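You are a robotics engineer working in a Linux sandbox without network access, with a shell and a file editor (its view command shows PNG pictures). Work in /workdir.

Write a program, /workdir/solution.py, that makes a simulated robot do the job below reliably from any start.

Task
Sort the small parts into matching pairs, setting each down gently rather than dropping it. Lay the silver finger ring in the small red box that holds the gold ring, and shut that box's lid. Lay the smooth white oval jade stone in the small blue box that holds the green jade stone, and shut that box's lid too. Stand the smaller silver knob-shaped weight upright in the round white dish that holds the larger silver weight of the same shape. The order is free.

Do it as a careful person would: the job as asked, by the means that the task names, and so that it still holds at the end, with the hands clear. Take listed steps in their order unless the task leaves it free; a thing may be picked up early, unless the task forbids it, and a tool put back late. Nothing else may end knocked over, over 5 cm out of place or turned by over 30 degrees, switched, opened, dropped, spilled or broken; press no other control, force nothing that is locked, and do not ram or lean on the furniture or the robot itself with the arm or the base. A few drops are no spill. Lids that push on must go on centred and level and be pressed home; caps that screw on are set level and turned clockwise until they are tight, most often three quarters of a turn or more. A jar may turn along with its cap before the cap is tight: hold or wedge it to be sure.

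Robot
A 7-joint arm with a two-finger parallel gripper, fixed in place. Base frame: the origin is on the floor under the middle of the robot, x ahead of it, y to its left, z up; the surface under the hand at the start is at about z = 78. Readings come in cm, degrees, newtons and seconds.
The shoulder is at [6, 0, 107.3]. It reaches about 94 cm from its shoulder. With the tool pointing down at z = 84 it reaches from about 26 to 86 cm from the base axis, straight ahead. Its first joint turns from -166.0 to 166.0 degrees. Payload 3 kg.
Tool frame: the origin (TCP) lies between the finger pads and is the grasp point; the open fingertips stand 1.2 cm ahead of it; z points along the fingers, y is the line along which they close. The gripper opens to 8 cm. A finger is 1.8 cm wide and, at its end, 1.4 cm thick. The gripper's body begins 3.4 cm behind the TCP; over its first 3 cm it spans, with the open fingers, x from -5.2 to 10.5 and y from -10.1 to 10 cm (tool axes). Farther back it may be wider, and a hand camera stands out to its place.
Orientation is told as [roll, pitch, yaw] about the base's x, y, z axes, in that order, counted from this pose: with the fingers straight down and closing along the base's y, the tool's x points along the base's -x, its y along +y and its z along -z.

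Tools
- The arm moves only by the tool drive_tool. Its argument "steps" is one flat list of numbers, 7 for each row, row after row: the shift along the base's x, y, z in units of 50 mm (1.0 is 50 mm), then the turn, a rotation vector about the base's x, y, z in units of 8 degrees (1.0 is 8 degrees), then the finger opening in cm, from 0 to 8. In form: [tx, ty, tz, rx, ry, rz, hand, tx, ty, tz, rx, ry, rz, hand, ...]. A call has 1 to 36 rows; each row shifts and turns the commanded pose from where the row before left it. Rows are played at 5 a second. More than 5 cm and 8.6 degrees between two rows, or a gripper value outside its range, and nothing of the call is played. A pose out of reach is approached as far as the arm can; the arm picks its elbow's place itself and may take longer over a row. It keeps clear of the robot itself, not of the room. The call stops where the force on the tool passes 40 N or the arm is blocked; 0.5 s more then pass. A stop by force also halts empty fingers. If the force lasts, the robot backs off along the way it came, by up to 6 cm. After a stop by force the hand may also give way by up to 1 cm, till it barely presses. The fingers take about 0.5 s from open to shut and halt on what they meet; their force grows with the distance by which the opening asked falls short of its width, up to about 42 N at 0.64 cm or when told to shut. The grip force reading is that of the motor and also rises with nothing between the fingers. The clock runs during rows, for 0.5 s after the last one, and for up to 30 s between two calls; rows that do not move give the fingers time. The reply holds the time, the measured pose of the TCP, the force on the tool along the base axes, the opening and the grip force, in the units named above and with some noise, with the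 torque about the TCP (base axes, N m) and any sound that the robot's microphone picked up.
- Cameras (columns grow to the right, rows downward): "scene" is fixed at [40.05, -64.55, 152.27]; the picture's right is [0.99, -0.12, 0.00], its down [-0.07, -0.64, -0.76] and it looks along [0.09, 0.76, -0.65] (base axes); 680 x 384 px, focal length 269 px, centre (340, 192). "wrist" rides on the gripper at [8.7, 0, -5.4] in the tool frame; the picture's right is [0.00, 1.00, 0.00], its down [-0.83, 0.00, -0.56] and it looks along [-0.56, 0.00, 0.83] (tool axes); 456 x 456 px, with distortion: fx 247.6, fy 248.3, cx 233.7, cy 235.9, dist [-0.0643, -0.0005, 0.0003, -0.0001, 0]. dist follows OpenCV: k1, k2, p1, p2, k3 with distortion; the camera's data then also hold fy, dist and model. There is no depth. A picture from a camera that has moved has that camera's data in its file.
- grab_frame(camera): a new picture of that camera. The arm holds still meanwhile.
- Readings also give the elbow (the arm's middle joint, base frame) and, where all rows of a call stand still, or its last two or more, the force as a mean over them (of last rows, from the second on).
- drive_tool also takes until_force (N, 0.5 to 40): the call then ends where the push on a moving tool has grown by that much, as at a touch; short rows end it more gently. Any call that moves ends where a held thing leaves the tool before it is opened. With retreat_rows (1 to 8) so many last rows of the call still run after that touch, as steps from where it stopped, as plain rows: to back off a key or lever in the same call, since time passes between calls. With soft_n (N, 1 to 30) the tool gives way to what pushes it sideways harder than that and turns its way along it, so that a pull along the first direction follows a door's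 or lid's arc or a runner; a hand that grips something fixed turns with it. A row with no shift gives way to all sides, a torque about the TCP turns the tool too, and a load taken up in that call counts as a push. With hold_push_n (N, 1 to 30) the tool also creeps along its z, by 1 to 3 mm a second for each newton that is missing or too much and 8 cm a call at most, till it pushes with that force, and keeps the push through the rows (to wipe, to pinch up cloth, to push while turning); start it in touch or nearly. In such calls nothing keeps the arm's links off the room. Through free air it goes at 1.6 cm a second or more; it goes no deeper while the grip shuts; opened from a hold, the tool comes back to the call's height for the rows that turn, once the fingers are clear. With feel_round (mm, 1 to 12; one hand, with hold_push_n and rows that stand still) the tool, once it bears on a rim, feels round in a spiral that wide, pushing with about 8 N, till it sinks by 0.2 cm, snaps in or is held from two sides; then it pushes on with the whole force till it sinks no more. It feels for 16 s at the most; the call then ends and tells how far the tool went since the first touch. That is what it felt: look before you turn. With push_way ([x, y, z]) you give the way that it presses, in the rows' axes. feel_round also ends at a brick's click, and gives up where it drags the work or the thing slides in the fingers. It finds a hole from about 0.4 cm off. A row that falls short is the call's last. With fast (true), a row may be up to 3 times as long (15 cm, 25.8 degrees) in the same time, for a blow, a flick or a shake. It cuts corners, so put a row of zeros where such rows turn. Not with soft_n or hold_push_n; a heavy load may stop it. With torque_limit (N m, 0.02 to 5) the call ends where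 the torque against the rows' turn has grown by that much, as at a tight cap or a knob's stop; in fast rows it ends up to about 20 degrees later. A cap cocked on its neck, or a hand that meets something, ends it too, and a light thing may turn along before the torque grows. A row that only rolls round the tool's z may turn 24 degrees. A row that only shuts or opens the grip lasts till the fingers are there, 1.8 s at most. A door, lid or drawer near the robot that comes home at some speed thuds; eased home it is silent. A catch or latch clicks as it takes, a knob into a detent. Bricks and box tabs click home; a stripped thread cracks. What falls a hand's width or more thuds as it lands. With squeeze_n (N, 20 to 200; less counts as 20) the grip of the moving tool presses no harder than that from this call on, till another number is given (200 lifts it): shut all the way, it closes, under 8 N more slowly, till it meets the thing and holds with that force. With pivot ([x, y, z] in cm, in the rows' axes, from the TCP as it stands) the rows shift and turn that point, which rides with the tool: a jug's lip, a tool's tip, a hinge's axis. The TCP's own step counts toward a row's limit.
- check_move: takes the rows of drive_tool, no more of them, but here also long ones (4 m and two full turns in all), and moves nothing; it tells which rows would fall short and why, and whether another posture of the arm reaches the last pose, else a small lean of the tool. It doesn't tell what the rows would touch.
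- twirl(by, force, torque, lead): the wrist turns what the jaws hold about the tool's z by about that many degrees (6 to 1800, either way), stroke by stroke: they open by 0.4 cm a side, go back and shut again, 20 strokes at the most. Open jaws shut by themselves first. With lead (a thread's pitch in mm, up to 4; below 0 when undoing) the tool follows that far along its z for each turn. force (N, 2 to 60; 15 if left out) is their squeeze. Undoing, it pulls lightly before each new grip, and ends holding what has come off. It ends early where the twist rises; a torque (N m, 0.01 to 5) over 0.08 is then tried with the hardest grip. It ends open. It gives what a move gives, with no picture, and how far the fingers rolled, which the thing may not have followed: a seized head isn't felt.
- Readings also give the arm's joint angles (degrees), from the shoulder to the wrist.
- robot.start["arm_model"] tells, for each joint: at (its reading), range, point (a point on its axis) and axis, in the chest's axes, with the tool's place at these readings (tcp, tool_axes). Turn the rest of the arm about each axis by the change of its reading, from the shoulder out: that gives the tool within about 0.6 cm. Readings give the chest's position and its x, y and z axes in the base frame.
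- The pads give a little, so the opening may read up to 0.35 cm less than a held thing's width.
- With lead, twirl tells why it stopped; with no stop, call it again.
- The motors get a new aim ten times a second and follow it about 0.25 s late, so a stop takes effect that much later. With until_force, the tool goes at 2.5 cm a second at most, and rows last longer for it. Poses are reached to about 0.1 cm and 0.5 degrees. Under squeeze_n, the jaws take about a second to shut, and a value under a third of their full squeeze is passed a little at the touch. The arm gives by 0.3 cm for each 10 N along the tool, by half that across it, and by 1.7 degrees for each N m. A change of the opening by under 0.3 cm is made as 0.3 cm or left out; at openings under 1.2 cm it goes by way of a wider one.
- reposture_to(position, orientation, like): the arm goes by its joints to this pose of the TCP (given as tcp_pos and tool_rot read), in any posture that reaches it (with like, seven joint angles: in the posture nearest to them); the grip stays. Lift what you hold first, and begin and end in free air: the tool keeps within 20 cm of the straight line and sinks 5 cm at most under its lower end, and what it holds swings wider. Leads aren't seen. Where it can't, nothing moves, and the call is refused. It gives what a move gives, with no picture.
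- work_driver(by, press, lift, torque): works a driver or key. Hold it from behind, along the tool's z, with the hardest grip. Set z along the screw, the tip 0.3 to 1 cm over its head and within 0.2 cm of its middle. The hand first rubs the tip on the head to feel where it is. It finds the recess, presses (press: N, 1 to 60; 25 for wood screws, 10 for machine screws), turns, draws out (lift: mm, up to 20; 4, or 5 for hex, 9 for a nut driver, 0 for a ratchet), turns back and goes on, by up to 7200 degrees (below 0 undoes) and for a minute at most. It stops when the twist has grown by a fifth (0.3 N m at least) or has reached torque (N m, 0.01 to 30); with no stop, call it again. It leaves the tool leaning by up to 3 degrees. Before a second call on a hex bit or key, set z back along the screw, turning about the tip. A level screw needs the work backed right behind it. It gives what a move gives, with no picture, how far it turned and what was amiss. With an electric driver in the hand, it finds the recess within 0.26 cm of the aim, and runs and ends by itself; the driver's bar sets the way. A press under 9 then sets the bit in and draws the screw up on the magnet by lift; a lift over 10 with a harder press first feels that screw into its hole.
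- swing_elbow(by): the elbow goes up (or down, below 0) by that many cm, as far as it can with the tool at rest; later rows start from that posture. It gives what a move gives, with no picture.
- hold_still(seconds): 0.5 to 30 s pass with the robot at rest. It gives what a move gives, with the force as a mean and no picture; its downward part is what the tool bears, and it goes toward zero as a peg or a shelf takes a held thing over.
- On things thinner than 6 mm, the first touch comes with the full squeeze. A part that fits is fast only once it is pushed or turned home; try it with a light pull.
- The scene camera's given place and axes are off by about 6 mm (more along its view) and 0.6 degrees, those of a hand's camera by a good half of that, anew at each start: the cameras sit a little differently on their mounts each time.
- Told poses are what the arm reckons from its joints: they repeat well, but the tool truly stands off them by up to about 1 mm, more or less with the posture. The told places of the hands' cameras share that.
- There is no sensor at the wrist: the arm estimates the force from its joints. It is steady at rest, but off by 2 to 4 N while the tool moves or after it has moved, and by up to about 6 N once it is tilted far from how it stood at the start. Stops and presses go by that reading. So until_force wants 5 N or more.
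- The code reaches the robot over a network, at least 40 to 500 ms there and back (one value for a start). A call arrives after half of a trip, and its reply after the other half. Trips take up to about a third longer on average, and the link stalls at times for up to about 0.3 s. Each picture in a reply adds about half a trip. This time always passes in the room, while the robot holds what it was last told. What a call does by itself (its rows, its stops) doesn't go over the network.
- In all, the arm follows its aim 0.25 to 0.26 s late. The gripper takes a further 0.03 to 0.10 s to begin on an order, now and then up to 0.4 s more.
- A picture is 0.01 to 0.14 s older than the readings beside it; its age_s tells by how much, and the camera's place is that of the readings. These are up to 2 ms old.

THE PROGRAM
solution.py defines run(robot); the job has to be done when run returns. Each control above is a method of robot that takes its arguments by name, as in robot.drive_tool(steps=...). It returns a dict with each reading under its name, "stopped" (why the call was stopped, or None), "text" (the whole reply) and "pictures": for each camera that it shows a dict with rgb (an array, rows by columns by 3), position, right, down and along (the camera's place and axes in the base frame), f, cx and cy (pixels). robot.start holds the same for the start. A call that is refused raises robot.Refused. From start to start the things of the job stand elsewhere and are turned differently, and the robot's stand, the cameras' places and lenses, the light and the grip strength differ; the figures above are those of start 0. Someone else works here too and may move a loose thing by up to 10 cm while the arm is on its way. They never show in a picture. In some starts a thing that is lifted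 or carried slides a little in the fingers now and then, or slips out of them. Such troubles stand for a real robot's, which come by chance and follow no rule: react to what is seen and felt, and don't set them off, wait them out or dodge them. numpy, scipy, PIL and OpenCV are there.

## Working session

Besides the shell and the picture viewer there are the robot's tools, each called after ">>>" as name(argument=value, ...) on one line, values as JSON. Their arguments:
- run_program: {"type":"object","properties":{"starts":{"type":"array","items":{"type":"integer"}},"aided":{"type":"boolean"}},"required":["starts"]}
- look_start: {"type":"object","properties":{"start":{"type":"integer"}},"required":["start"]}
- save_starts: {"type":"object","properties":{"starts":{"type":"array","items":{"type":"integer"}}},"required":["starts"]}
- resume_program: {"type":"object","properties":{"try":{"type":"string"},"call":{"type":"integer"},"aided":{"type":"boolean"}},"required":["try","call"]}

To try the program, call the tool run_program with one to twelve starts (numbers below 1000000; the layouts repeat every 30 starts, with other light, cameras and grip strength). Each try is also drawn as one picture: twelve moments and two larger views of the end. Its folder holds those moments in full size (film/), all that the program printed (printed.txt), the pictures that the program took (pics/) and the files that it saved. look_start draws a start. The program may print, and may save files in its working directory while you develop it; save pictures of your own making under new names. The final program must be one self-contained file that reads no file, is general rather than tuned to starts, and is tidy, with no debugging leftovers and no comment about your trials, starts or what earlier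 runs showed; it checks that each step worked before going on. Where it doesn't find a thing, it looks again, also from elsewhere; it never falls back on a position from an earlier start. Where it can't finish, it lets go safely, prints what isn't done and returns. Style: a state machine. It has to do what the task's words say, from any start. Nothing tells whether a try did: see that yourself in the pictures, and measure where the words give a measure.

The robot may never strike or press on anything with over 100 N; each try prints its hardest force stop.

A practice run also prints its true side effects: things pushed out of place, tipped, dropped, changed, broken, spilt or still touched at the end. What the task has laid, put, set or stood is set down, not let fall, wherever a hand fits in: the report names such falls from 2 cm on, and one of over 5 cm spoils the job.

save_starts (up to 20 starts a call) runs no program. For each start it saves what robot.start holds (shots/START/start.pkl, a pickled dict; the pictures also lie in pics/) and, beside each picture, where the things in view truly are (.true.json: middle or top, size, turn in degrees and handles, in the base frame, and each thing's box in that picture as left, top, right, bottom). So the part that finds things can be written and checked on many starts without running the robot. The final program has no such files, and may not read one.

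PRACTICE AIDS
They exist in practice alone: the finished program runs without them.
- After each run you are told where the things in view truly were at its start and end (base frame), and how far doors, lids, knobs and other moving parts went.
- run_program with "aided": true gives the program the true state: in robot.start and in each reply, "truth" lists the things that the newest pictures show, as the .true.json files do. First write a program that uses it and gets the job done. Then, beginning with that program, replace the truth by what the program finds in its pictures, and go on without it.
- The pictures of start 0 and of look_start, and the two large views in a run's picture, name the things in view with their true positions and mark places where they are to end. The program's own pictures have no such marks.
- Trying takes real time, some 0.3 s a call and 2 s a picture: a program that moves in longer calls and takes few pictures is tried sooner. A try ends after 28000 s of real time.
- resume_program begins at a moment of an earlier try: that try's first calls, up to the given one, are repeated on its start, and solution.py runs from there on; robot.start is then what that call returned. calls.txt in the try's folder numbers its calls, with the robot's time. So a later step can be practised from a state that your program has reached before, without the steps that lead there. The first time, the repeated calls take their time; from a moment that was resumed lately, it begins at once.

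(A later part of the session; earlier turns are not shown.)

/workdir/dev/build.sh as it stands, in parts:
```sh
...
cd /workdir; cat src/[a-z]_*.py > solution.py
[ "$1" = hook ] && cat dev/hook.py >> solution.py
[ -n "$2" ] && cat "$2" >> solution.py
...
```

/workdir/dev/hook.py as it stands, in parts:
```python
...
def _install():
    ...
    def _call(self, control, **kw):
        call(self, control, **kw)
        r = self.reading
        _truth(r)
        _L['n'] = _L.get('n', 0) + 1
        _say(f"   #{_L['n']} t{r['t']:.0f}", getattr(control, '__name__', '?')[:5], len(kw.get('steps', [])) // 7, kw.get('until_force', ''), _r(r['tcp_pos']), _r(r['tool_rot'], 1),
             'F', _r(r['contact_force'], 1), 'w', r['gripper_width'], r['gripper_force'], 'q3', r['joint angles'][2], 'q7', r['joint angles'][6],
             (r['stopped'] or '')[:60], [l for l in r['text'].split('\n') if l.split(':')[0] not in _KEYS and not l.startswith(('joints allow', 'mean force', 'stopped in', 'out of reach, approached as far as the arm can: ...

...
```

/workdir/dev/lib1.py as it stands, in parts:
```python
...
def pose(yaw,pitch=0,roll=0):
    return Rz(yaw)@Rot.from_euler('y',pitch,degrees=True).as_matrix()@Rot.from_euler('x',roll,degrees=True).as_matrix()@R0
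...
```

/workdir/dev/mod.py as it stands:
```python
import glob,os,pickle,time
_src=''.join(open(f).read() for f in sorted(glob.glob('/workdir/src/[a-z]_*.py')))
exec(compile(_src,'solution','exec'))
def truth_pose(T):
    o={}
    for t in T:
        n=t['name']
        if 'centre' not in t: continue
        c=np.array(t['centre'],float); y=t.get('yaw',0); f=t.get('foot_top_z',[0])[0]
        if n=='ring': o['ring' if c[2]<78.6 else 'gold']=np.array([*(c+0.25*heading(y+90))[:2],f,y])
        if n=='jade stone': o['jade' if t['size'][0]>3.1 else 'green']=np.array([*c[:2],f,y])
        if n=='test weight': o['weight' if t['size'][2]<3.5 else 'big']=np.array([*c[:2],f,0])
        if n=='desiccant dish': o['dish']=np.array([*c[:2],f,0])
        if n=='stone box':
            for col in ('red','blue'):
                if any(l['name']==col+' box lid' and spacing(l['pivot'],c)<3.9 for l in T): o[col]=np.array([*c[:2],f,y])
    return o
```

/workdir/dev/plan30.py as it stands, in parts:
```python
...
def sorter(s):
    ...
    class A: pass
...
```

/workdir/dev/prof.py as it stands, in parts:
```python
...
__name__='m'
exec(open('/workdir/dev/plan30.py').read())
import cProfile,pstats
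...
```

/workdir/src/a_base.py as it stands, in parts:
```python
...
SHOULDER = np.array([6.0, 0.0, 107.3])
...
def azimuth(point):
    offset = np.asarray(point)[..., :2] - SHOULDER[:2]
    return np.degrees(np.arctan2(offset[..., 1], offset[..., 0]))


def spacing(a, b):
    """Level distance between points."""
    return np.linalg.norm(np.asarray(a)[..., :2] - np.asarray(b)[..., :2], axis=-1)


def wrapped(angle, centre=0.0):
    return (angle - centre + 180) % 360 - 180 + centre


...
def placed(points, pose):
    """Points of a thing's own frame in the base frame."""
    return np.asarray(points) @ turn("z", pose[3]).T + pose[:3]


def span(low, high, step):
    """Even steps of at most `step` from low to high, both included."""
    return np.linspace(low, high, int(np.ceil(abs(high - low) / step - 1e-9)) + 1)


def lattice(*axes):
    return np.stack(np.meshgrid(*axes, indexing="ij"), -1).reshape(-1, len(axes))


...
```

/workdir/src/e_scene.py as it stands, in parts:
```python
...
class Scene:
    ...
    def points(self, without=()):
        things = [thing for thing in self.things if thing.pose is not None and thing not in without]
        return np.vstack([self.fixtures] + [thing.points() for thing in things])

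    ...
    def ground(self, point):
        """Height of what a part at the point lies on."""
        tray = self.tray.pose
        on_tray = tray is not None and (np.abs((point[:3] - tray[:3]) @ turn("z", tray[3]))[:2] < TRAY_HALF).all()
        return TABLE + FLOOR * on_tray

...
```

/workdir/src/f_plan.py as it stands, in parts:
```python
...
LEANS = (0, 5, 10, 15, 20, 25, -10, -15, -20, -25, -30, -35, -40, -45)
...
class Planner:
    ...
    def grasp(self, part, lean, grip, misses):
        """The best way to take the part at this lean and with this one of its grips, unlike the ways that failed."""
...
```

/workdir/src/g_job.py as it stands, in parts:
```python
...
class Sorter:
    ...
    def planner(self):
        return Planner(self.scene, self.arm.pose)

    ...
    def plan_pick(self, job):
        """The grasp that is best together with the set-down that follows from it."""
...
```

```bash
cd /workdir && cat > dev/sh.sh <<'E'
#!/bin/bash
# sh.sh RUN PATTERN NLINES [occurrence]
awk -v a="$2" -v n="$3" -v o="${4:-1}" '$0~a{c++} c>=o{print; if(++k>=n) exit}' /workdir/runs/$1/log.txt | grep -v ' look ' | sed 's/, /,/g; s/  */ /g; s/ q3.*q7 [-0-9.]*//; s/: the force on the tool changed by as muc.*//; s/ tilt 0//;s/next - //' | cut -c1-${W:-140}
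E
chmod +x dev/sh.sh; dev/sh.sh 029_start108 "== pick small weight" 48 | tail -32; grep -n "40 N\|passe" runs/029_start108/log.txt | cut -c1-220; echo; dev/sh.sh 029_start109 "== shut silver" 26
```

```text
 #158 t360 call 2 [72.93,51.91,92.99] [-0.1,15.0,-150.2] F [-0.1,-0.8,-0.7] w 3.6 0.0 ['stops so far: 1,the hardest at 40 N']
 #159 t364 call 15 8 [72.94,51.93,85.62] [-0.1,15.0,-150.2] F [-0.6,-0.2,0.2] w 3.6 0.0 ['stops so far: 1,the hardest at 40 N']
 still small weight True 0.31 [0.07,-0.01]
 #161 t368 call 17 6 [72.93,51.94,80.68] [-0.1,15.0,-150.1] F [-0.8,-0.5,0.7] w 3.6 0.1 ['stops so far: 1,the hardest at 40 N']
 #162 t370 call 2 [72.93,51.94,80.69] [-0.1,15.0,-150.1] F [-0.7,-0.8,0.7] w 1.67 18.2 ['stops so far: 1,the hardest at 40 N']
 #163 t371 call 3 [72.93,51.91,82.65] [-0.1,14.9,-150.2] F [-0.5,-0.9,-0.5] w 1.67 18.5 ['stops so far: 1,the hardest at 40 N']
 #164 t373 call 6 [72.9,51.89,92.38] [-0.1,15.1,-150.1] F [-0.3,-0.8,-0.9] w 0.0 0.1 stopped in row 6: the held thing left the tool; the com
!! SETBACK pick stopped in row 6: the held thing left the tool; the commanded pose is now the measured one
== recover small weight cpu 94
 #165 t374 call 1 [72.9,51.9,92.96] [-0.2,15.1,-150.1] F [-0.7,-0.3,-1.3] w 0.0 0.1 ['stops so far: 1,the hardest at 40 N']
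 #166 t376 call 1 [72.91,51.91,93.0] [-0.2,15.1,-150.1] F [-0.8,-0.3,-1.1] w 0.0 0.0 ['stops so far: 1,the hardest at 40 N']
 #167 t377 call 2 [72.91,51.91,93.01] [-0.2,15.1,-150.1] F [-0.8,-0.3,-1.0] w 7.99 0.1 ['stops so far: 1,the hardest at 40 N']
 #168 t378 call 3 [67.99,49.02,93.03] [-0.1,0.1,-150.2] F [0.6,0.8,-0.5] w 7.99 0.0 ['stops so far: 1,the hardest at 40 N']
 lying [69.3,52.8,78.9] -100.0 90
 #170 t380 call 2 [65.99,44.83,92.91] [-0.1,0.2,-150.1] F [0.0,0.6,-0.3] w 7.99 0.1 ['stops so far: 1,the hardest at 40 N']
 #171 t383 call 10 [66.02,44.8,92.95] [-0.1,-7.5,142.2] F [0.1,-0.1,-0.2] w 7.99 0.1 ['stops so far: 1,the hardest at 40 N']
 #172 t386 call 10 [65.97,44.85,93.05] [-0.1,-14.9,75.0] F [0.0,-0.9,-0.3] w 7.99 0.0 ['stops so far: 1,the hardest at 40 N']
 #173 t387 call 3 [72.27,49.68,92.91] [0.0,-14.8,75.1] F [-0.2,-0.1,-0.1] w 7.99 0.1 ['stops so far: 1,the hardest at 40 N']
 lying [69.3,52.8,78.9] -100.0 90
 find small weight OK 0.14 tilt 90 [69.4,52.86,78.2,172.5] next 0.01 err [0.1,0.06,0.5,172.5]
 find small weight OK 0.23 tilt 90 [69.37,52.51,78.0,168.75] err [0.07,-0.29,0.3,168.75]
== choose small weight cpu 98
== pick small weight cpu 98
 plan inf None 0.0
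!! SETBACK pick there is no room for the hand at the small weight
== recover small weight cpu 98
 #175 t392 call 1 [72.3,49.71,92.99] [0.0,-14.9,75.1] F [-0.1,-0.3,0.2] w 7.99 0.1 ['stops so far: 1,the hardest at 40 N']
 #176 t394 call 1 [72.3,49.71,92.99] [0.0,-14.9,75.1] F [-0.2,-0.2,0.3] w 7.99 0.0 ['stops so far: 1,the hardest at 40 N']
 #177 t395 call 4 [63.73,52.5,93.02] [-0.1,-14.9,75.1] F [0.2,-0.4,-0.2] w 7.99 0.1 ['stops so far: 1,the hardest at 40 N']
 #178 t398 call 8 [63.71,52.54,93.03] [-0.1,-7.6,127.8] F [0.7,-0.2,0.1] w 7.99 0.0 ['stops so far: 1,the hardest at 40 N']
 #179 t400 call 8 [63.72,52.54,92.96] [-0.1,-0.2,-179.8] F [0.9,0.4,0.1] w 7.99 0.0 ['stops so far: 1,the hardest at 40 N']
 #180 t401 call 1 [63.71,52.55,92.98] [-0.1,-0.2,-179.9] F [0.9,0.3,0.2] w 7.99 0.0 ['stops so far: 1,the hardest at 40 N']
92:   #72 t169 call 18 6 [10.02, 46.19, 79.3] [-0.2, -9.9, 75.6] F [-0.8, -1.1, 0.5] w 3.98 0.1 q3 -1.3 q7 26.2 stopped in row 15: the force on the tool passed its limit at ['stops so far: 1, the hardest at 40 N']
93:   #73 t170 call 1  [10.0, 46.18, 79.41] [-0.2, -9.9, 76.2] F [-0.5, -0.7, -0.4] w 3.98 0.1 q3 -1.0 q7 25.7  ['stops so far: 1, the hardest at 40 N']
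94:   #74 t172 call 2  [10.01, 46.18, 79.41] [-0.2, -9.9, 76.1] F [-0.4, -0.7, -0.4] w 2.14 17.8 q3 -1.0 q7 25.7  ['stops so far: 1, the hardest at 40 N']
95:   #75 t173 call 3  [10.01, 46.16, 81.39] [-0.2, -9.9, 76.1] F [0.2, -1.2, -0.9] w 2.14 17.8 q3 1.9 q7 24.2  ['stops so far: 1, the hardest at 40 N']
96:   #76 t175 call 6  [9.97, 46.16, 92.96] [-0.2, -9.9, 76.1] F [-0.6, -0.9, 0.1] w 2.14 17.3 q3 11.3 q7 11.4  ['stops so far: 1, the hardest at 40 N']
99:   #77 t178 call 9  [18.3, 59.94, 92.94] [-0.1, -10.4, 64.8] F [0.3, 0.6, 0.4] w 2.14 18.1 q3 7.6 q7 20.7  ['stops so far: 1, the hardest at 40 N']
105:   #79 t180 call 1  [18.14, 60.29, 92.96] [0.2, -9.9, 65.6] F [0.4, -0.1, 0.8] w 2.14 18.0 q3 8.1 q7 19.4  ['stops so far: 1, the hardest at 40 N']
106:   #80 t184 call 15 8 [18.11, 60.33, 85.76] [0.2, -9.9, 65.6] F [-0.9, 0.2, -0.8] w 2.14 18.0 q3 6.5 q7 22.0  ['stops so far: 1, the hardest at 40 N']
110:   #82 t189 call 20 6 [18.14, 60.26, 80.74] [0.2, -9.9, 65.6] F [-1.4, -0.2, -0.7] w 2.14 18.0 q3 4.9 q7 23.7  ['stops so far: 1, the hardest at 40 N']
111:   #83 t190 call 2  [18.13, 60.25, 80.75] [0.2, -9.9, 65.6] F [-1.4, -0.3, -0.7] w 2.82 0.1 q3 4.9 q7 23.7  ['stops so far: 1, the hardest at 40 N']
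112:   #84 t192 call 3  [18.12, 60.23, 82.78] [0.2, -9.9, 65.6] F [-0.1, 0.1, -1.4] w 2.82 0.0 q3 5.7 q7 23.1  ['stops so far: 1, the hardest at 40 N']
113:   #85 t193 call 6  [18.19, 60.22, 92.96] [0.2, -9.9, 65.6] F [0.1, -0.5, -1.2] w 2.82 0.1 q3 9.3 q7 19.8  ['stops so far: 1, the hardest at 40 N']
115:   #86 t195 call 1  [18.14, 60.22, 93.04] [0.2, -9.9, 65.6] F [-0.1, -0.5, -1.3] w 2.82 0.0 q3 9.3 q7 19.8  ['stops so far: 1, the hardest at 40 N']
116:   #87 t196 call 2  [18.15, 60.22, 93.02] [0.2, -9.9, 65.6] F [-0.3, -0.5, -1.0] w 7.99 0.1 q3 9.3 q7 19.8  ['stops so far: 1, the hardest at 40 N']
117:   #88 t198 call 3  [21.61, 66.56, 93.07] [0.0, 0.0, 59.8] F [-0.5, 0.2, 1.1] w 7.99 0.0 q3 6.9 q7 19.7  ['stops so far: 1, the hardest at 40 N']
125:   #90 t203 call 2  [22.44, 69.76, 93.0] [-0.1, -0.1, 50.6] F [-0.4, -0.8, -0.4] w 7.99 0.0 q3 5.2 q7 28.3  ['stops so far: 1, the hardest at 40 N']
129:   #92 t205 call 1  [22.53, 69.73, 93.0] [-0.1, -0.2, 50.7] F [-0.3, -0.9, -0.4] w 7.99 0.0 q3 5.2 q7 28.1  ['stops so far: 1, the hardest at 40 N']
130:   #93 t209 call 2  [22.52, 69.76, 92.98] [-0.1, -0.1, 50.7] F [0.3, -1.1, 0.4] w 0.0 23.4 q3 5.3 q7 28.1  ['stops so far: 1, the hardest at 40 N']
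131:   #94 t210 call 1 8 [22.54, 69.76, 92.88] [-0.1, -0.1, 50.7] F [0.3, -1.3, 0.8] w 0.0 23.9 q3 5.3 q7 28.1  ['stops so far: 1, the hardest at 40 N']
134:   #96 t213 call 10 6 [22.51, 69.83, 87.95] [-0.1, -0.1, 50.7] F [0.2, -0.2, 0.6] w 0.0 23.6 q3 5.2 q7 28.5  ['stops so far: 1, the hardest at 40 N']
135:   #97 t221 call 36 10 [18.65, 61.24, 84.91] [-0.1, -0.1, 50.7] F [-0.2, 0.5, 0.6] w 0.0 24.0 q3 6.0 q7 31.0  ['stops so far: 1, the hardest at 40 N']
136:   #98 t223 call 6 10 [18.39, 60.7, 83.52] [-0.1, -0.1, 50.7] F [-0.8, 1.5, 0.4] w 0.0 23.4 q3 6.0 q7 31.3  ['stops so far: 1, the hardest at 40 N']
137:   #99 t227 call 21 14 [18.41, 60.76, 82.78] [-0.1, -0.1, 50.7] F [-1.2, 0.7, 0.2] w 0.0 23.5 q3 6.0 q7 31.5 stopped in row 16: the force on the tool changed by as much  ['heard: click', 'stops so far: 1, the hardest
138:   #100 t228 call 3  [18.44, 60.66, 84.77] [0.3, 0.2, 50.7] F [0.2, 0.7, -0.9] w 0.0 23.6 q3 6.7 q7 30.7  ['stops so far: 1, the hardest at 40 N']
139:   #101 t230 call 5  [18.44, 60.69, 92.9] [0.3, 0.2, 50.7] F [-0.3, 0.0, 0.1] w 0.0 24.1 q3 8.1 q7 30.0  ['stops so far: 1, the hardest at 40 N']
140:   #102 t232 call 2  [18.45, 60.72, 92.94] [0.3, 0.2, 50.7] F [-0.4, 0.2, 0.2] w 7.99 0.1 q3 8.1 q7 30.0  ['stops so far: 1, the hardest at 40 N']
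141:   #103 t233 call 1  [18.42, 60.71, 93.04] [0.3, 0.2, 50.7] F [-0.5, 0.1, -0.1] w 7.99 0.0 q3 8.1 q7 29.9  ['stops so far: 1, the hardest at 40 N']
142:   #104 t234 call 3  [22.85, 65.69, 93.0] [0.2, 0.4, 44.8] F [0.2, 0.5, 0.5] w 7.99 0.0 q3 6.3 q7 32.9  ['stops so far: 1, the hardest at 40 N']
148:   #106 t245 call 10  [25.82, 75.97, 92.96] [0.4, 0.1, 114.1] F [0.7, 0.1, -0.4] w 7.99 0.1 q3 16.7 q7 -33.6  ['stops so far: 1, the hardest at 40 N']
153:   #108 t248 call 2  [25.72, 75.84, 92.99] [0.2, -0.4, 121.4] F [0.1, 0.2, -0.9] w 7.99 0.0 q3 17.9 q7 -40.4  ['stops so far: 1, the hardest at 40 N']
154:   #109 t251 call 2  [25.72, 75.85, 93.01] [0.2, -0.4, 121.3] F [0.0, 0.3, -0.9] w 2.58 0.0 q3 17.9 q7 -40.3  ['stops so far: 1, the hardest at 40 N']
155:   #110 t255 call 17 8 [25.78, 75.86, 84.63] [0.0, 0.1, 121.6] F [0.1, -0.9, -0.1] w 2.58 0.0 q3 16.8 q7 -40.0  ['stops so far: 1, the hardest at 40 N']
158:   #112 t257 call 4  [25.71, 75.88, 81.54] [0.1, 0.1, 121.6] F [0.1, -0.1, 0.2] w 2.58 0.0 q3 16.4 q7 -40.0  ['stops so far: 1, the hardest at 40 N']
159:   #113 t261 call 18 6 [25.68, 75.91, 79.49] [0.1, 0.1, 121.6] F [-0.3, -0.4, 0.4] w 2.58 0.0 q3 16.1 q7 -40.0 stopped in row 17: the force on the tool changed by as much  ['stops so far: 1, the hardest at 40 N']
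160:   #114 t263 call 1  [25.7, 75.81, 79.52] [0.1, 0.1, 121.6] F [-0.3, -0.4, -0.2] w 2.58 0.1 q3 16.1 q7 -40.0  ['stops so far: 1, the hardest at 40 N']
161:   #115 t265 call 2  [25.7, 75.81, 79.52] [0.1, 0.1, 121.6] F [-0.4, -0.3, -0.1] w 1.73 17.9 q3 16.1 q7 -40.0  ['stops so far: 1, the hardest at 40 N']
162:   #116 t267 call 3  [25.69, 75.76, 81.54] [0.1, 0.1, 121.6] F [-0.2, 0.3, -0.4] w 1.73 17.9 q3 16.4 q7 -39.9  ['stops so far: 1, the hardest at 40 N']
163:   #117 t269 call 6  [25.72, 75.8, 92.9] [0.1, 0.1, 121.6] F [0.4, 0.2, -0.4] w 1.73 17.8 q3 17.9 q7 -40.5  ['stops so far: 1, the hardest at 40 N']
166:   #118 t272 call 8  [33.95, 63.76, 93.03] [0.0, -2.5, 106.0] F [-0.9, 1.4, -1.0] w 1.73 17.9 q3 17.5 q7 -34.0  ['stops so far: 1, the hardest at 40 N']
167:   #119 t274 call 8  [42.24, 51.84, 93.03] [-0.2, -5.1, 90.1] F [0.0, -1.2, -0.7] w 1.73 17.5 q3 14.9 q7 -33.1  ['stops so far: 1, the hardest at 40 N']
173:   #121 t276 call 1  [42.15, 52.02, 92.99] [-0.2, -5.1, 90.1] F [-0.2, -1.3, -0.5] w 1.73 17.5 q3 14.9 q7 -32.8  ['stops so far: 1, the hardest at 40 N']
174:   #122 t279 call 15 8 [42.26, 52.04, 85.67] [-0.2, -5.2, 90.1] F [0.3, 0.0, -0.3] w 1.73 18.3 q3 13.5 q7 -31.5  ['stops so far: 1, the hardest at 40 N']
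178:   #124 t285 call 21 6 [42.2, 52.01, 80.64] [-0.2, -5.2, 90.1] F [0.0, -0.5, 0.8] w 1.73 18.0 q3 12.2 q7 -30.5  ['stops so far: 1, the hardest at 40 N']
179:   #125 t286 call 2  [42.2, 52.0, 80.65] [-0.2, -5.2, 90.1] F [0.0, -0.6, 0.9] w 2.45 0.2 q3 12.2 q7 -30.5  ['stops so far: 1, the hardest at 40 N']
180:   #126 t288 call 3  [42.2, 51.99, 82.58] [-0.2, -5.1, 90.1] F [0.1, -0.3, -0.3] w 2.45 0.0 q3 12.9 q7 -30.8  ['stops so far: 1, the hardest at 40 N']
181:   #127 t289 call 6  [42.16, 52.02, 92.98] [-0.2, -5.2, 90.1] F [0.3, -0.2, -0.6] w 2.45 0.1 q3 16.0 q7 -32.4  ['stops so far: 1, the hardest at 40 N']
183:   #128 t291 call 1  [42.17, 52.02, 92.96] [-0.2, -5.2, 90.1] F [0.2, -0.3, -0.5] w 2.45 0.1 q3 16.0 q7 -32.4  ['stops so far: 1, the hardest at 40 N']
184:   #129 t292 call 2  [42.16, 52.03, 92.97] [-0.2, -5.2, 90.1] F [-0.1, -0.5, -0.2] w 7.99 0.1 q3 16.0 q7 -32.4  ['stops so far: 1, the hardest at 40 N']
185:   #130 t294 call 3  [42.17, 59.45, 93.08] [0.0, 0.1, 89.8] F [-0.6, -0.7, -1.0] w 7.99 0.0 q3 12.8 q7 -26.0  ['stops so far: 1, the hardest at 40 N']
193:   #132 t298 call 1  [41.99, 62.38, 92.97] [0.1, 0.0, 89.8] F [-0.2, -0.9, 0.1] w 7.99 0.1 q3 12.8 q7 -24.7  ['stops so far: 1, the hardest at 40 N']
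197:   #134 t300 call 1  [41.98, 62.39, 93.03] [0.1, -0.1, 89.8] F [-0.3, -0.8, 0.4] w 7.99 0.0 q3 12.8 q7 -24.8  ['stops so far: 1, the hardest at 40 N']
198:   #135 t304 call 2  [41.98, 62.39, 93.02] [0.1, -0.1, 89.8] F [-0.3, -0.8, 0.4] w 0.0 21.9 q3 12.8 q7 -24.8  ['stops so far: 1, the hardest at 40 N']
199:   #136 t305 call 1 8 [42.1, 62.39, 92.89] [0.1, 0.0, 89.8] F [-0.2, -0.8, 0.4] w 0.0 21.8 q3 12.8 q7 -24.9  ['stops so far: 1, the hardest at 40 N']
202:   #138 t308 call 10 6 [42.05, 62.42, 87.93] [0.1, 0.0, 90.3] F [-0.1, -0.6, -0.3] w 0.0 21.6 q3 12.4 q7 -24.8  ['stops so far: 1, the hardest at 40 N']
203:   #139 t316 call 36 10 [42.06, 53.04, 84.9] [0.1, -0.1, 90.3] F [-0.7, 0.9, 1.0] w 0.0 21.8 q3 12.5 q7 -28.0  ['stops so far: 1, the hardest at 40 N']
204:   #140 t318 call 6 10 [42.09, 52.45, 83.49] [0.1, 0.0, 89.8] F [-0.1, 0.4, -0.6] w 0.0 21.4 q3 12.1 q7 -27.6  ['stops so far: 1, the hardest at 40 N']
205:   #141 t322 call 20 14 [42.07, 52.51, 83.05] [0.1, 0.0, 89.8] F [-0.9, -0.3, 3.1] w 0.0 21.2 q3 12.0 q7 -27.4 stopped in row 14: the force on the tool changed by as much  ['stops so far: 1, the hardest at 40 N']
206:   #142 t326 call 16 22 [42.11, 52.47, 82.78] [-0.1, 0.0, 89.8] F [-0.4, -0.8, 4.3] w 0.0 21.6 q3 11.9 q7 -27.1 stopped in row 15: the force on the tool changed by as much  ['heard: click', 'stops so far: 1, the hard
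207:   #143 t327 call 3  [41.98, 52.46, 84.67] [-0.1, 0.0, 89.8] F [0.6, 0.8, 0.0] w 0.0 21.8 q3 12.5 q7 -27.4  ['stops so far: 1, the hardest at 40 N']
208:   #144 t329 call 5  [42.0, 52.39, 92.9] [-0.1, 0.0, 89.8] F [0.0, -0.2, 0.3] w 0.0 21.6 q3 14.6 q7 -29.0  ['stops so far: 1, the hardest at 40 N']
209:   #145 t330 call 2  [42.0, 52.41, 92.89] [-0.1, 0.0, 90.3] F [0.1, -0.2, 0.4] w 7.99 0.1 q3 14.7 q7 -29.4  ['stops so far: 1, the hardest at 40 N']
210:   #146 t331 call 1  [41.99, 52.41, 93.02] [-0.1, 0.0, 90.3] F [-0.2, -0.2, 0.5] w 7.99 0.0 q3 14.7 q7 -29.5  ['stops so far: 1, the hardest at 40 N']
211:   #147 t333 call 3  [42.0, 59.59, 93.06] [0.0, 0.3, 89.8] F [-0.6, -0.2, 0.9] w 7.99 0.2 q3 14.7 q7 -25.1  ['stops so far: 1, the hardest at 40 N']
217:   #149 t341 call 6  [57.52, 55.62, 93.01] [0.3, -9.7, 75.1] F [-0.1, -0.1, 0.2] w 7.99 0.1 q3 12.5 q7 -27.0  ['stops so far: 1, the hardest at 40 N']
218:   #150 t343 call 6  [72.94, 51.78, 93.07] [0.0, -20.2, 60.2] F [-0.4, -1.0, 0.2] w 7.99 0.1 q3 10.4 q7 -25.2  ['stops so far: 1, the hardest at 40 N']
222:   #152 t348 call 3  [66.68, 46.89, 93.06] [-0.1, -20.3, 60.2] F [-1.1, 0.3, -0.2] w 7.99 0.0 q3 12.2 q7 -26.2  ['stops so far: 1, the hardest at 40 N']
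223:   #153 t350 call 11  [66.68, 46.88, 92.95] [0.0, -2.5, 135.0] F [-0.3, -0.3, -0.6] w 7.99 0.0 q3 21.8 q7 -91.2  ['stops so far: 1, the hardest at 40 N']
224:   #154 t353 call 11  [66.64, 46.93, 93.02] [-0.1, 15.0, -149.9] F [-0.2, -0.7, -0.6] w 7.99 0.0 q3 30.3 q7 -154.9  ['stops so far: 1, the hardest at 40 N']
225:   #155 t355 call 0  [66.67, 46.89, 93.0] [-0.2, 15.0, -150.1] F [0.1, -0.5, -0.5] w 7.99 0.0 q3 24.4 q7 -157.5  ['stops so far: 1, the hardest at 40 N']
226:   #156 t356 call 3  [72.96, 51.87, 92.99] [-0.2, 14.8, -150.1] F [-0.2, -0.4, 0.6] w 7.99 0.0 q3 22.8 q7 -163.9  ['stops so far: 1, the hardest at 40 N']
227:   #157 t357 call 0  [72.95, 51.9, 93.02] [-0.2, 15.0, -150.2] F [-0.2, -0.7, -0.5] w 7.99 0.1 q3 5.4 q7 -168.9  ['stops so far: 1, the hardest at 40 N']
228:   #158 t360 call 2  [72.93, 51.91, 92.99] [-0.1, 15.0, -150.2] F [-0.1, -0.8, -0.7] w 3.6 0.0 q3 5.4 q7 -168.9  ['stops so far: 1, the hardest at 40 N']
229:   #159 t364 call 15 8 [72.94, 51.93, 85.62] [-0.1, 15.0, -150.2] F [-0.6, -0.2, 0.2] w 3.6 0.0 q3 5.6 q7 -168.4  ['stops so far: 1, the hardest at 40 N']
232:   #161 t368 call 17 6 [72.93, 51.94, 80.68] [-0.1, 15.0, -150.1] F [-0.8, -0.5, 0.7] w 3.6 0.1 q3 5.6 q7 -168.4  ['stops so far: 1, the hardest at 40 N']
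233:   #162 t370 call 2  [72.93, 51.94, 80.69] [-0.1, 15.0, -150.1] F [-0.7, -0.8, 0.7] w 1.67 18.2 q3 5.6 q7 -168.4  ['stops so far: 1, the hardest at 40 N']
234:   #163 t371 call 3  [72.93, 51.91, 82.65] [-0.1, 14.9, -150.2] F [-0.5, -0.9, -0.5] w 1.67 18.5 q3 5.8 q7 -168.3  ['stops so far: 1, the hardest at 40 N']
235:   #164 t373 call 6  [72.9, 51.89, 92.38] [-0.1, 15.1, -150.1] F [-0.3, -0.8, -0.9] w 0.0 0.1 q3 7.0 q7 -168.3 stopped in row 6: the held thing left the tool; the commande ['stops so far: 1, the hardest at 40 N']
238:   #165 t374 call 1  [72.9, 51.9, 92.96] [-0.2, 15.1, -150.1] F [-0.7, -0.3, -1.3] w 0.0 0.1 q3 7.1 q7 -168.3  ['stops so far: 1, the hardest at 40 N']
239:   #166 t376 call 1  [72.91, 51.91, 93.0] [-0.2, 15.1, -150.1] F [-0.8, -0.3, -1.1] w 0.0 0.0 q3 7.1 q7 -168.4  ['stops so far: 1, the hardest at 40 N']
240:   #167 t377 call 2  [72.91, 51.91, 93.01] [-0.2, 15.1, -150.1] F [-0.8, -0.3, -1.0] w 7.99 0.1 q3 7.1 q7 -168.4  ['stops so far: 1, the hardest at 40 N']
241:   #168 t378 call 3  [67.99, 49.02, 93.03] [-0.1, 0.1, -150.2] F [0.6, 0.8, -0.5] w 7.99 0.0 q3 8.8 q7 -168.9  ['stops so far: 1, the hardest at 40 N']
244:   #170 t380 call 2  [65.99, 44.83, 92.91] [-0.1, 0.2, -150.1] F [0.0, 0.6, -0.3] w 7.99 0.1 q3 9.6 q7 -169.5  ['stops so far: 1, the hardest at 40 N']
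245:   #171 t383 call 10  [66.02, 44.8, 92.95] [-0.1, -7.5, 142.2] F [0.1, -0.1, -0.2] w 7.99 0.1 q3 0.6 q7 -110.1  ['stops so far: 1, the hardest at 40 N']
246:   #172 t386 call 10  [65.97, 44.85, 93.05] [-0.1, -14.9, 75.0] F [0.0, -0.9, -0.3] w 7.99 0.0 q3 -7.0 q7 -51.8  ['stops so far: 1, the hardest at 40 N']
247:   #173 t387 call 3  [72.27, 49.68, 92.91] [0.0, -14.8, 75.1] F [-0.2, -0.1, -0.1] w 7.99 0.1 q3 -6.4 q7 -47.0  ['stops so far: 1, the hardest at 40 N']
257:   #175 t392 call 1  [72.3, 49.71, 92.99] [0.0, -14.9, 75.1] F [-0.1, -0.3, 0.2] w 7.99 0.1 q3 -6.4 q7 -47.0  ['stops so far: 1, the hardest at 40 N']
258:   #176 t394 call 1  [72.3, 49.71, 92.99] [0.0, -14.9, 75.1] F [-0.2, -0.2, 0.3] w 7.99 0.0 q3 -6.4 q7 -47.0  ['stops so far: 1, the hardest at 40 N']
259:   #177 t395 call 4  [63.73, 52.5, 93.02] [-0.1, -14.9, 75.1] F [0.2, -0.4, -0.2] w 7.99 0.1 q3 -8.5 q7 -44.8  ['stops so far: 1, the hardest at 40 N']
260:   #178 t398 call 8  [63.71, 52.54, 93.03] [-0.1, -7.6, 127.8] F [0.7, -0.2, 0.1] w 7.99 0.0 q3 0.6 q7 -89.9  ['stops so far: 1, the hardest at 40 N']
261:   #179 t400 call 8  [63.72, 52.54, 92.96] [-0.1, -0.2, -179.8] F [0.9, 0.4, 0.1] w 7.99 0.0 q3 6.2 q7 -136.0  ['stops so far: 1, the hardest at 40 N']
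262:   #180 t401 call 1  [63.71, 52.55, 92.98] [-0.1, -0.2, -179.9] F [0.9, 0.3, 0.2] w 7.99 0.0 q3 6.2 q7 -135.9  ['stops so far: 1, the hardest at 40 N']
265:   #182 t402 call 1  [63.71, 52.55, 92.98] [-0.1, -0.2, -179.9] F [0.9, 0.3, 0.2] w 7.99 0.1 q3 6.2 q7 -135.9  ['stops so far: 1, the hardest at 40 N']
266:   #183 t405 call 10  [65.41, 51.4, 93.02] [0.1, 0.1, 112.3] F [0.5, 0.1, 0.9] w 7.99 0.1 q3 -5.6 q7 -73.1  ['stops so far: 1, the hardest at 40 N']
267:   #184 t408 call 10  [67.01, 50.11, 92.98] [0.1, 0.1, 45.0] F [0.1, 1.2, 1.1] w 7.99 0.0 q3 -13.7 q7 -9.8  ['stops so far: 1, the hardest at 40 N']
277:   #186 t413 call 1  [67.01, 50.1, 93.04] [0.1, 0.1, 45.2] F [0.0, 1.3, 1.3] w 7.99 0.0 q3 -13.7 q7 -10.0  ['stops so far: 1, the hardest at 40 N']
278:   #187 t416 call 10  [65.49, 51.39, 92.97] [0.0, 0.2, 112.6] F [-0.3, -1.1, 0.3] w 7.99 0.2 q3 -6.1 q7 -73.6  ['stops so far: 1, the hardest at 40 N']
279:   #188 t419 call 10  [64.02, 52.69, 93.05] [0.2, -0.1, -179.9] F [1.2, 1.3, -0.4] w 7.99 0.1 q3 5.5 q7 -136.0  ['stops so far: 1, the hardest at 40 N']
282:   #190 t421 call 3  [63.62, 45.31, 92.99] [0.0, 0.0, 179.9] F [-0.1, -0.9, 0.7] w 7.99 0.0 q3 3.6 q7 -140.3  ['stops so far: 1, the hardest at 40 N']
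283:   #191 t423 call 7  [63.63, 45.3, 92.97] [-0.1, -7.7, 134.7] F [0.1, 0.5, 0.3] w 7.99 0.0 q3 0.4 q7 -102.2  ['stops so far: 1, the hardest at 40 N']
284:   #192 t425 call 7  [63.57, 45.28, 93.02] [-0.2, -15.2, 89.9] F [1.0, -0.9, -0.6] w 7.99 0.0 q3 -5.2 q7 -66.8  ['stops so far: 1, the hardest at 40 N']
285:   #193 t426 call 3  [69.73, 50.49, 92.97] [0.0, -14.9, 90.2] F [-0.6, -1.2, -0.3] w 7.99 0.1 q3 -4.7 q7 -61.7  ['stops so far: 1, the hardest at 40 N']
293:   #195 t433 call 3  [63.44, 45.43, 93.03] [-0.2, -15.1, 90.2] F [0.8, -0.4, 0.0] w 7.99 0.0 q3 -6.0 q7 -67.2  ['stops so far: 1, the hardest at 40 N']
294:   #196 t436 call 13  [63.53, 45.42, 92.98] [0.0, 10.1, 170.8] F [0.4, -0.7, -0.3] w 7.99 0.0 q3 -2.4 q7 -126.0  ['stops so far: 1, the hardest at 40 N']
295:   #197 t438 call 3  [69.0, 52.3, 93.02] [0.1, 10.0, 170.6] F [0.6, 0.8, 0.7] w 7.99 0.1 q3 -1.2 q7 -126.8  ['stops so far: 1, the hardest at 40 N']
302:   #199 t440 call 2  [63.8, 52.88, 93.05] [-0.1, 0.3, -179.7] F [-0.4, -0.1, 0.1] w 7.99 0.0 q3 4.6 q7 -136.2  ['stops so far: 1, the hardest at 40 N']
305:   #201 t443 call 10  [65.49, 51.65, 92.97] [-0.1, 0.1, 112.4] F [0.3, -0.3, -0.1] w 7.99 0.1 q3 -4.3 q7 -72.7  ['stops so far: 1, the hardest at 40 N']
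306:   #202 t446 call 10  [67.05, 50.41, 93.02] [0.0, 0.0, 44.7] F [0.7, 0.0, -0.6] w 7.99 0.1 q3 -15.6 q7 -9.7  ['stops so far: 1, the hardest at 40 N']
316:   #204 t451 call 2  [63.94, 52.7, 92.95] [-0.2, -0.1, 44.8] F [1.0, -0.2, 0.2] w 7.99 0.0 q3 -15.4 q7 -7.4  ['stops so far: 1, the hardest at 40 N']
317:   #205 t454 call 10  [63.9, 52.74, 93.07] [-0.1, 0.1, 112.7] F [-0.1, 0.6, -1.0] w 7.99 0.0 q3 -3.8 q7 -71.5  ['stops so far: 1, the hardest at 40 N']
318:   #206 t457 call 10  [63.93, 52.75, 93.04] [0.1, -0.1, -179.7] F [0.3, 0.5, -0.6] w 7.99 0.1 q3 5.2 q7 -136.3  ['stops so far: 1, the hardest at 40 N']
319:   #207 t458 call 1  [63.93, 52.75, 93.0] [0.1, -0.1, -179.9] F [0.3, 0.8, -0.5] w 7.99 0.0 q3 5.2 q7 -136.1  ['stops so far: 1, the hardest at 40 N']
322:   #209 t461 call 10  [65.54, 51.51, 92.99] [0.1, -0.2, 112.3] F [-0.4, 0.7, -0.1] w 7.99 0.0 q3 -3.6 q7 -72.6  ['stops so far: 1, the hardest at 40 N']
323:   #210 t464 call 10  [67.12, 50.24, 93.0] [0.1, 0.1, 44.9] F [1.1, -0.7, 0.0] w 7.99 0.0 q3 -15.2 q7 -10.0  ['stops so far: 1, the hardest at 40 N']
333:   #212 t470 call 2  [63.75, 52.67, 93.01] [0.0, 0.0, 45.1] F [0.7, -1.1, 1.2] w 7.99 0.0 q3 -14.9 q7 -7.6  ['stops so far: 1, the hardest at 40 N']
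334:   #213 t472 call 10  [63.76, 52.69, 93.05] [0.1, 0.2, 112.8] F [0.3, 0.0, 0.0] w 7.99 0.1 q3 -3.5 q7 -71.4  ['stops so far: 1, the hardest at 40 N']
335:   #214 t475 call 10  [63.83, 52.59, 92.95] [0.1, 0.0, -179.8] F [0.3, 0.1, -0.1] w 7.99 0.1 q3 5.3 q7 -136.1  ['stops so far: 1, the hardest at 40 N']
336:   #215 t476 call 1  [63.82, 52.76, 93.09] [0.0, 0.0, 180.0] F [0.0, 0.0, 0.0] w 7.99 0.1 q3 5.3 q7 -135.9  ['stops so far: 1, the hardest at 40 N']
339:   #217 t480 call 10  [65.47, 51.53, 93.07] [-0.1, -0.1, 112.2] F [0.3, 0.1, 0.2] w 7.99 0.0 q3 -3.6 q7 -72.5  ['stops so far: 1, the hardest at 40 N']
340:   #218 t482 call 10  [67.17, 50.33, 93.08] [0.0, -0.3, 44.7] F [0.7, -0.3, -0.2] w 7.99 0.1 q3 -12.0 q7 -8.9  ['stops so far: 1, the hardest at 40 N']
350:   #220 t488 call 2  [63.87, 52.68, 93.08] [-0.1, -0.3, 44.9] F [1.2, -0.8, 0.0] w 7.99 0.0 q3 -14.8 q7 -7.4  ['stops so far: 1, the hardest at 40 N']
351:   #221 t490 call 10  [63.96, 52.68, 92.96] [-0.1, 0.0, 112.8] F [0.1, -0.3, -0.6] w 7.99 0.0 q3 -3.2 q7 -71.5  ['stops so far: 1, the hardest at 40 N']
352:   #222 t493 call 10  [63.86, 52.65, 92.95] [0.0, 0.1, -179.9] F [-1.0, -0.3, 1.1] w 7.99 0.0 q3 5.2 q7 -136.0  ['stops so far: 1, the hardest at 40 N']
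353:   #223 t494 call 1  [63.86, 52.65, 92.96] [0.0, 0.1, 179.9] F [-1.0, -0.4, 1.1] w 7.99 0.1 q3 5.1 q7 -135.8  ['stops so far: 1, the hardest at 40 N']
356:   #225 t496 call 1  [63.84, 52.7, 93.0] [0.0, 0.1, 179.9] F [-0.7, -0.4, 1.0] w 7.99 0.0 q3 5.1 q7 -135.8  ['stops so far: 1, the hardest at 40 N']
357:   #226 t498 call 10  [65.58, 51.5, 93.0] [0.0, 0.0, 112.3] F [1.1, -0.2, 0.3] w 7.99 0.0 q3 -3.7 q7 -72.6  ['stops so far: 1, the hardest at 40 N']
358:   #227 t501 call 10  [67.17, 50.32, 93.13] [0.0, -0.2, 44.7] F [0.5, -0.3, 0.5] w 7.99 0.1 q3 -12.0 q7 -8.8  ['stops so far: 1, the hardest at 40 N']
368:   #229 t506 call 2  [64.02, 52.63, 93.03] [-0.1, -0.2, 44.9] F [0.6, 0.0, 0.6] w 7.99 0.0 q3 -14.9 q7 -7.5  ['stops so far: 1, the hardest at 40 N']
369:   #230 t509 call 10  [64.09, 52.65, 93.01] [-0.1, 0.0, 112.7] F [-0.7, 0.4, 0.2] w 7.99 0.1 q3 -3.3 q7 -71.5  ['stops so far: 1, the hardest at 40 N']
370:   #231 t512 call 10  [64.03, 52.68, 93.01] [0.0, 0.2, -179.8] F [1.8, -0.6, 0.6] w 7.99 0.1 q3 8.0 q7 -135.3  ['stops so far: 1, the hardest at 40 N']
371:   #232 t513 call 1  [64.03, 52.68, 93.01] [0.0, 0.1, 180.0] F [1.9, -0.7, 0.6] w 7.99 0.0 q3 8.0 q7 -135.1  ['stops so far: 1, the hardest at 40 N']
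374:   #234 t515 call 3  [63.54, 45.21, 92.98] [-0.2, 0.1, -180.0] F [1.0, 0.6, 1.0] w 7.99 0.1 q3 5.7 q7 -139.6  ['stops so far: 1, the hardest at 40 N']
375:   #235 t517 call 7  [63.64, 45.21, 92.95] [0.1, -7.5, 134.8] F [-0.3, -0.4, -0.5] w 7.99 0.0 q3 2.3 q7 -101.4  ['stops so far: 1, the hardest at 40 N']
376:   #236 t519 call 7  [63.62, 45.22, 92.96] [-0.1, -15.0, 89.9] F [0.5, -1.7, 0.2] w 7.99 0.1 q3 -3.2 q7 -65.9  ['stops so far: 1, the hardest at 40 N']
377:   #237 t520 call 3  [69.77, 50.42, 93.07] [-0.1, -14.9, 90.1] F [0.6, -1.1, 0.4] w 7.99 0.0 q3 -2.9 q7 -61.1  ['stops so far: 1, the hardest at 40 N']
384:   #239 t526 call 3  [69.74, 50.41, 94.97] [-0.1, -15.0, 90.1] F [1.0, -1.1, -0.4] w 7.99 0.0 q3 -2.9 q7 -60.6  ['stops so far: 1, the hardest at 40 N']
385:   #240 t527 call 1  [69.75, 50.43, 97.06] [-0.2, -15.0, 90.1] F [0.0, -2.1, -1.3] w 7.99 0.0 q3 -2.8 q7 -60.0  ['stops so far: 1, the hardest at 40 N']

== shut silver ring cpu 91
 plan 7.45 [0.08,73.31,88.14,166.88,20.0] 0.0
 #162 t335 call 1 [6.32,71.2,92.98] [-0.1,0.2,74.8] F [-2.4,0.8,1.0] w 8.0 0.0 
 #163 t337 call 7 [6.32,71.19,92.96] [0.0,-9.7,120.9] F [-1.2,1.1,0.7] w 8.0 0.0 
 #164 t339 call 7 [6.35,71.2,93.01] [-0.1,-20.1,166.9] F [-1.5,0.5,0.4] w 8.0 0.0 
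 #165 t340 call 0 [6.3,71.2,93.01] [-0.1,-20.1,166.8] F [-2.5,0.4,0.5] w 8.0 0.1 
 #166 t342 call 3 [0.1,73.3,93.03] [0.0,-20.0,166.7] F [-1.6,-0.4,-1.4] w 8.0 0.2 
 find red box OK 0.52 tilt 105 [4.8,65.65,78.0,32.81] err [0.0,-0.05,0.0,0.81]
 plan 4.18 [-0.04,73.17,88.14,167.81,20.0] 0.0
 #168 t343 call 1 [-0.03,73.19,93.01] [-0.1,-20.1,167.7] F [-1.1,0.7,-0.2] w 8.0 0.0 
 #169 t345 call 2 [-0.01,73.17,93.01] [-0.1,-20.1,168.2] F [-1.0,0.7,-0.2] w 0.0 14.9 
 #170 t346 call 1 8 [-0.11,73.19,92.99] [-0.1,-20.1,167.7] F [-0.6,1.0,0.7] w 0.0 14.8 
 still red box True 0.35 [-0.03,-0.0]
 #172 t348 call 10 6 [-0.11,73.17,88.11] [-0.1,-20.1,167.7] F [-1.7,1.1,1.2] w 0.0 15.6 
 #173 t356 call 36 10 [5.03,65.27,85.11] [-0.1,-20.1,167.7] F [-1.6,0.8,1.7] w 0.0 15.4 
 #174 t358 call 6 10 [5.36,64.8,83.72] [-0.1,-20.1,168.2] F [-1.5,0.2,2.0] w 0.0 15.4 
 #175 t362 call 20 14 [5.39,64.85,83.24] [-0.1,-20.1,168.2] F [-1.9,0.3,4.1] w 0.0 15.5 stopped in row 14
 #176 t365 call 15 22 [5.41,64.87,83.09] [0.0,-19.8,167.7] F [-1.7,0.4,3.9] w 0.0 15.1 stopped in row 15
 #177 t366 call 3 [5.31,64.74,84.99] [0.0,-19.8,167.7] F [-2.1,0.6,-0.8] w 0.0 15.3 
 #178 t368 call 4 [5.37,64.74,92.98] [-0.1,-19.7,167.7] F [-1.1,-0.4,0.1] w 0.0 14.8 
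 #179 t369 call 2 [5.37,64.76,92.98] [-0.1,-19.8,167.7] F [-0.7,0.7,0.1] w 8.0 0.1 
 #180 t370 call 1 [5.36,64.76,92.98] [-0.1,-19.8,167.7] F [-0.6,0.6,0.1] w 8.0 0.2 
 #181 t372 call 7 [5.71,67.96,93.0] [0.0,-9.9,121.0] F [-2.1,-0.2,0.2] w 8.0 0.0 
 #182 t375 call 7 [6.28,71.08,92.94] [0.2,0.0,74.8] F [-1.9,-0.8,0.3] w 8.0 0.0 
```

```bash
cd /workdir && python - <<'E'
s=open('dev/hook.py').read()
s=s.replace("'stopped in', ","'stopped in', 'stops so far', ")
open('dev/hook.py','w').write(s)
E
cat > dev/drop30.py <<'E'
"""feasibility of regrasping dropped parts: drop30.py part n seed"""
import sys; A=sys.argv[1:]; sys.argv=['x']; __name__='m'
exec(open('/workdir/dev/plan30.py').read())
def case(k,n):
    rng=np.random.default_rng(1000*k+n); s=n%30; S,o=sorter(s); j=S.scene.pairings[k]
    S.scene.bare=placed(lattice(span(-45,30,3),[-5,-2,1,4,7,10],[0]),o['blue'])
    for q in S.scene.pairings[:2]:
        if q is not j and (k==2 or rng.random()<0.5): q.holder.shape=q.holder.shapes[1]; q.part.pose=q.mate.pose=None
    a,b=j.part.pose.copy(),j.holder.pose; j.part.pose=None; tree=cKDTree(S.scene.points()[:,:2][S.scene.points()[:,2]<83])
    j.part.shape=j.part.shapes[-1]
    while True:
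        p=a+(b-a)*max(0,rng.uniform(-0.7,1)); p[:2]+=rng.normal(0,3.5,2); p[3]=rng.uniform(-180,180); p[2]=S.scene.ground(p); j.part.pose=p
        if tree.query(j.part.points()[::5,:2])[0].min()>0.1: return S,j,s
if A:
  k=int(A[0]); res=[]
  for n in range(int(A[2]),int(A[2])+int(A[1])):
    S,j,s=case(k,n); p=S.plan_pick(j); t=''
    if p.pose is None:
        g=min(S.planner().grasp(j.part,l,g,[]) for l in LEANS for g in j.part.shape.grips); t='nopark' if g.pose is not None else 'nograsp'
        near=min((cKDTree(q.points()[:,:2]).query(j.part.pose[:2])[0],q.name) for q in S.scene.holders+[S.scene.tray])
        print(n,t,'r%.0f'%spacing(j.part.pose,SHOULDER),'axis-az %.0f'%(wrapped(2*(j.part.pose[3]-azimuth(j.part.pose)))/2),'%.1f %s'%near,flush=True)
    res.append(p.cost)
  res=np.array(res); print('part',k,'n',len(res),'inf',np.isinf(res).sum(),'costs',np.sort(res[np.isfinite(res)]).round().astype(int).tolist())
E
(timeout 570 python dev/drop30.py 2 90 0 > dev/p_a.txt 2>&1 &  (timeout 280 python dev/drop30.py 0 60 0; timeout 280 python dev/drop30.py 1 60 0) > dev/p_b.txt 2>&1; wait); cat dev/p_a.txt dev/p_b.txt | head -70
```

```text
0 nograsp r85 axis-az -83 3.7 white dish
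5 nograsp r83 axis-az -80 2.2 white dish
6 nograsp r81 axis-az -8 6.7 white dish
9 nograsp r82 axis-az -80 3.1 tray
13 nograsp r86 axis-az -62 7.5 white dish
21 nograsp r87 axis-az 56 6.8 white dish
35 nograsp r83 axis-az -25 2.0 white dish
39 nograsp r86 axis-az 66 4.6 white dish
45 nograsp r83 axis-az -6 8.2 white dish
51 nograsp r86 axis-az 55 5.3 white dish
60 nograsp r86 axis-az 57 4.0 white dish
65 nograsp r87 axis-az -78 8.2 white dish
73 nograsp r83 axis-az -52 3.5 white dish
75 nograsp r86 axis-az -1 4.3 white dish
78 nograsp r83 axis-az -48 4.3 white dish
81 nograsp r90 axis-az -75 7.2 white dish
part 2 n 90 inf 16 costs [11, 11, 12, 12, 13, 13, 13, 13, 13, 15, 15, 16, 17, 17, 19, 24, 31, 32, 32, 32, 32, 32, 33, 33, 33, 33, 33, 33, 33, 34, 34, 34, 34, 34, 35, 35, 35, 35, 35, 35, 35, 35, 35, 36, 36, 36, 36, 36, 36, 36, 36, 36, 36, 36, 37, 37, 37, 37, 37, 37, 38, 38, 39, 39, 39, 39, 39, 39, 39, 39, 40, 41, 45, 47]
7 nograsp r71 axis-az 44 3.0 blue box
24 nograsp r68 axis-az -73 1.2 tray
34 nograsp r78 axis-az -63 1.9 blue box
37 nograsp r70 axis-az -14 1.1 red box
40 nograsp r70 axis-az -26 1.3 blue box
41 nograsp r71 axis-az 60 1.4 red box
53 nograsp r67 axis-az -20 1.6 blue box
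part 0 n 60 inf 7 costs [7, 7, 7, 8, 8, 8, 8, 8, 8, 8, 8, 8, 8, 8, 8, 9, 9, 9, 9, 9, 10, 10, 10, 10, 10, 11, 11, 11, 11, 11, 12, 12, 12, 12, 13, 13, 14, 15, 15, 15, 16, 18, 19, 21, 21, 22, 22, 27, 27, 31, 40, 50, 57]
20 nograsp r53 axis-az -11 0.3 red box
part 1 n 60 inf 1 costs [7, 7, 7, 8, 8, 8, 8, 8, 8, 8, 8, 8, 9, 9, 9, 9, 9, 9, 9, 9, 10, 10, 10, 10, 10, 10, 10, 10, 10, 11, 11, 11, 11, 12, 12, 12, 12, 13, 13, 13, 14, 15, 16, 16, 17, 17, 17, 17, 17, 18, 18, 20, 22, 22, 23, 26, 28, 32, 36]
```

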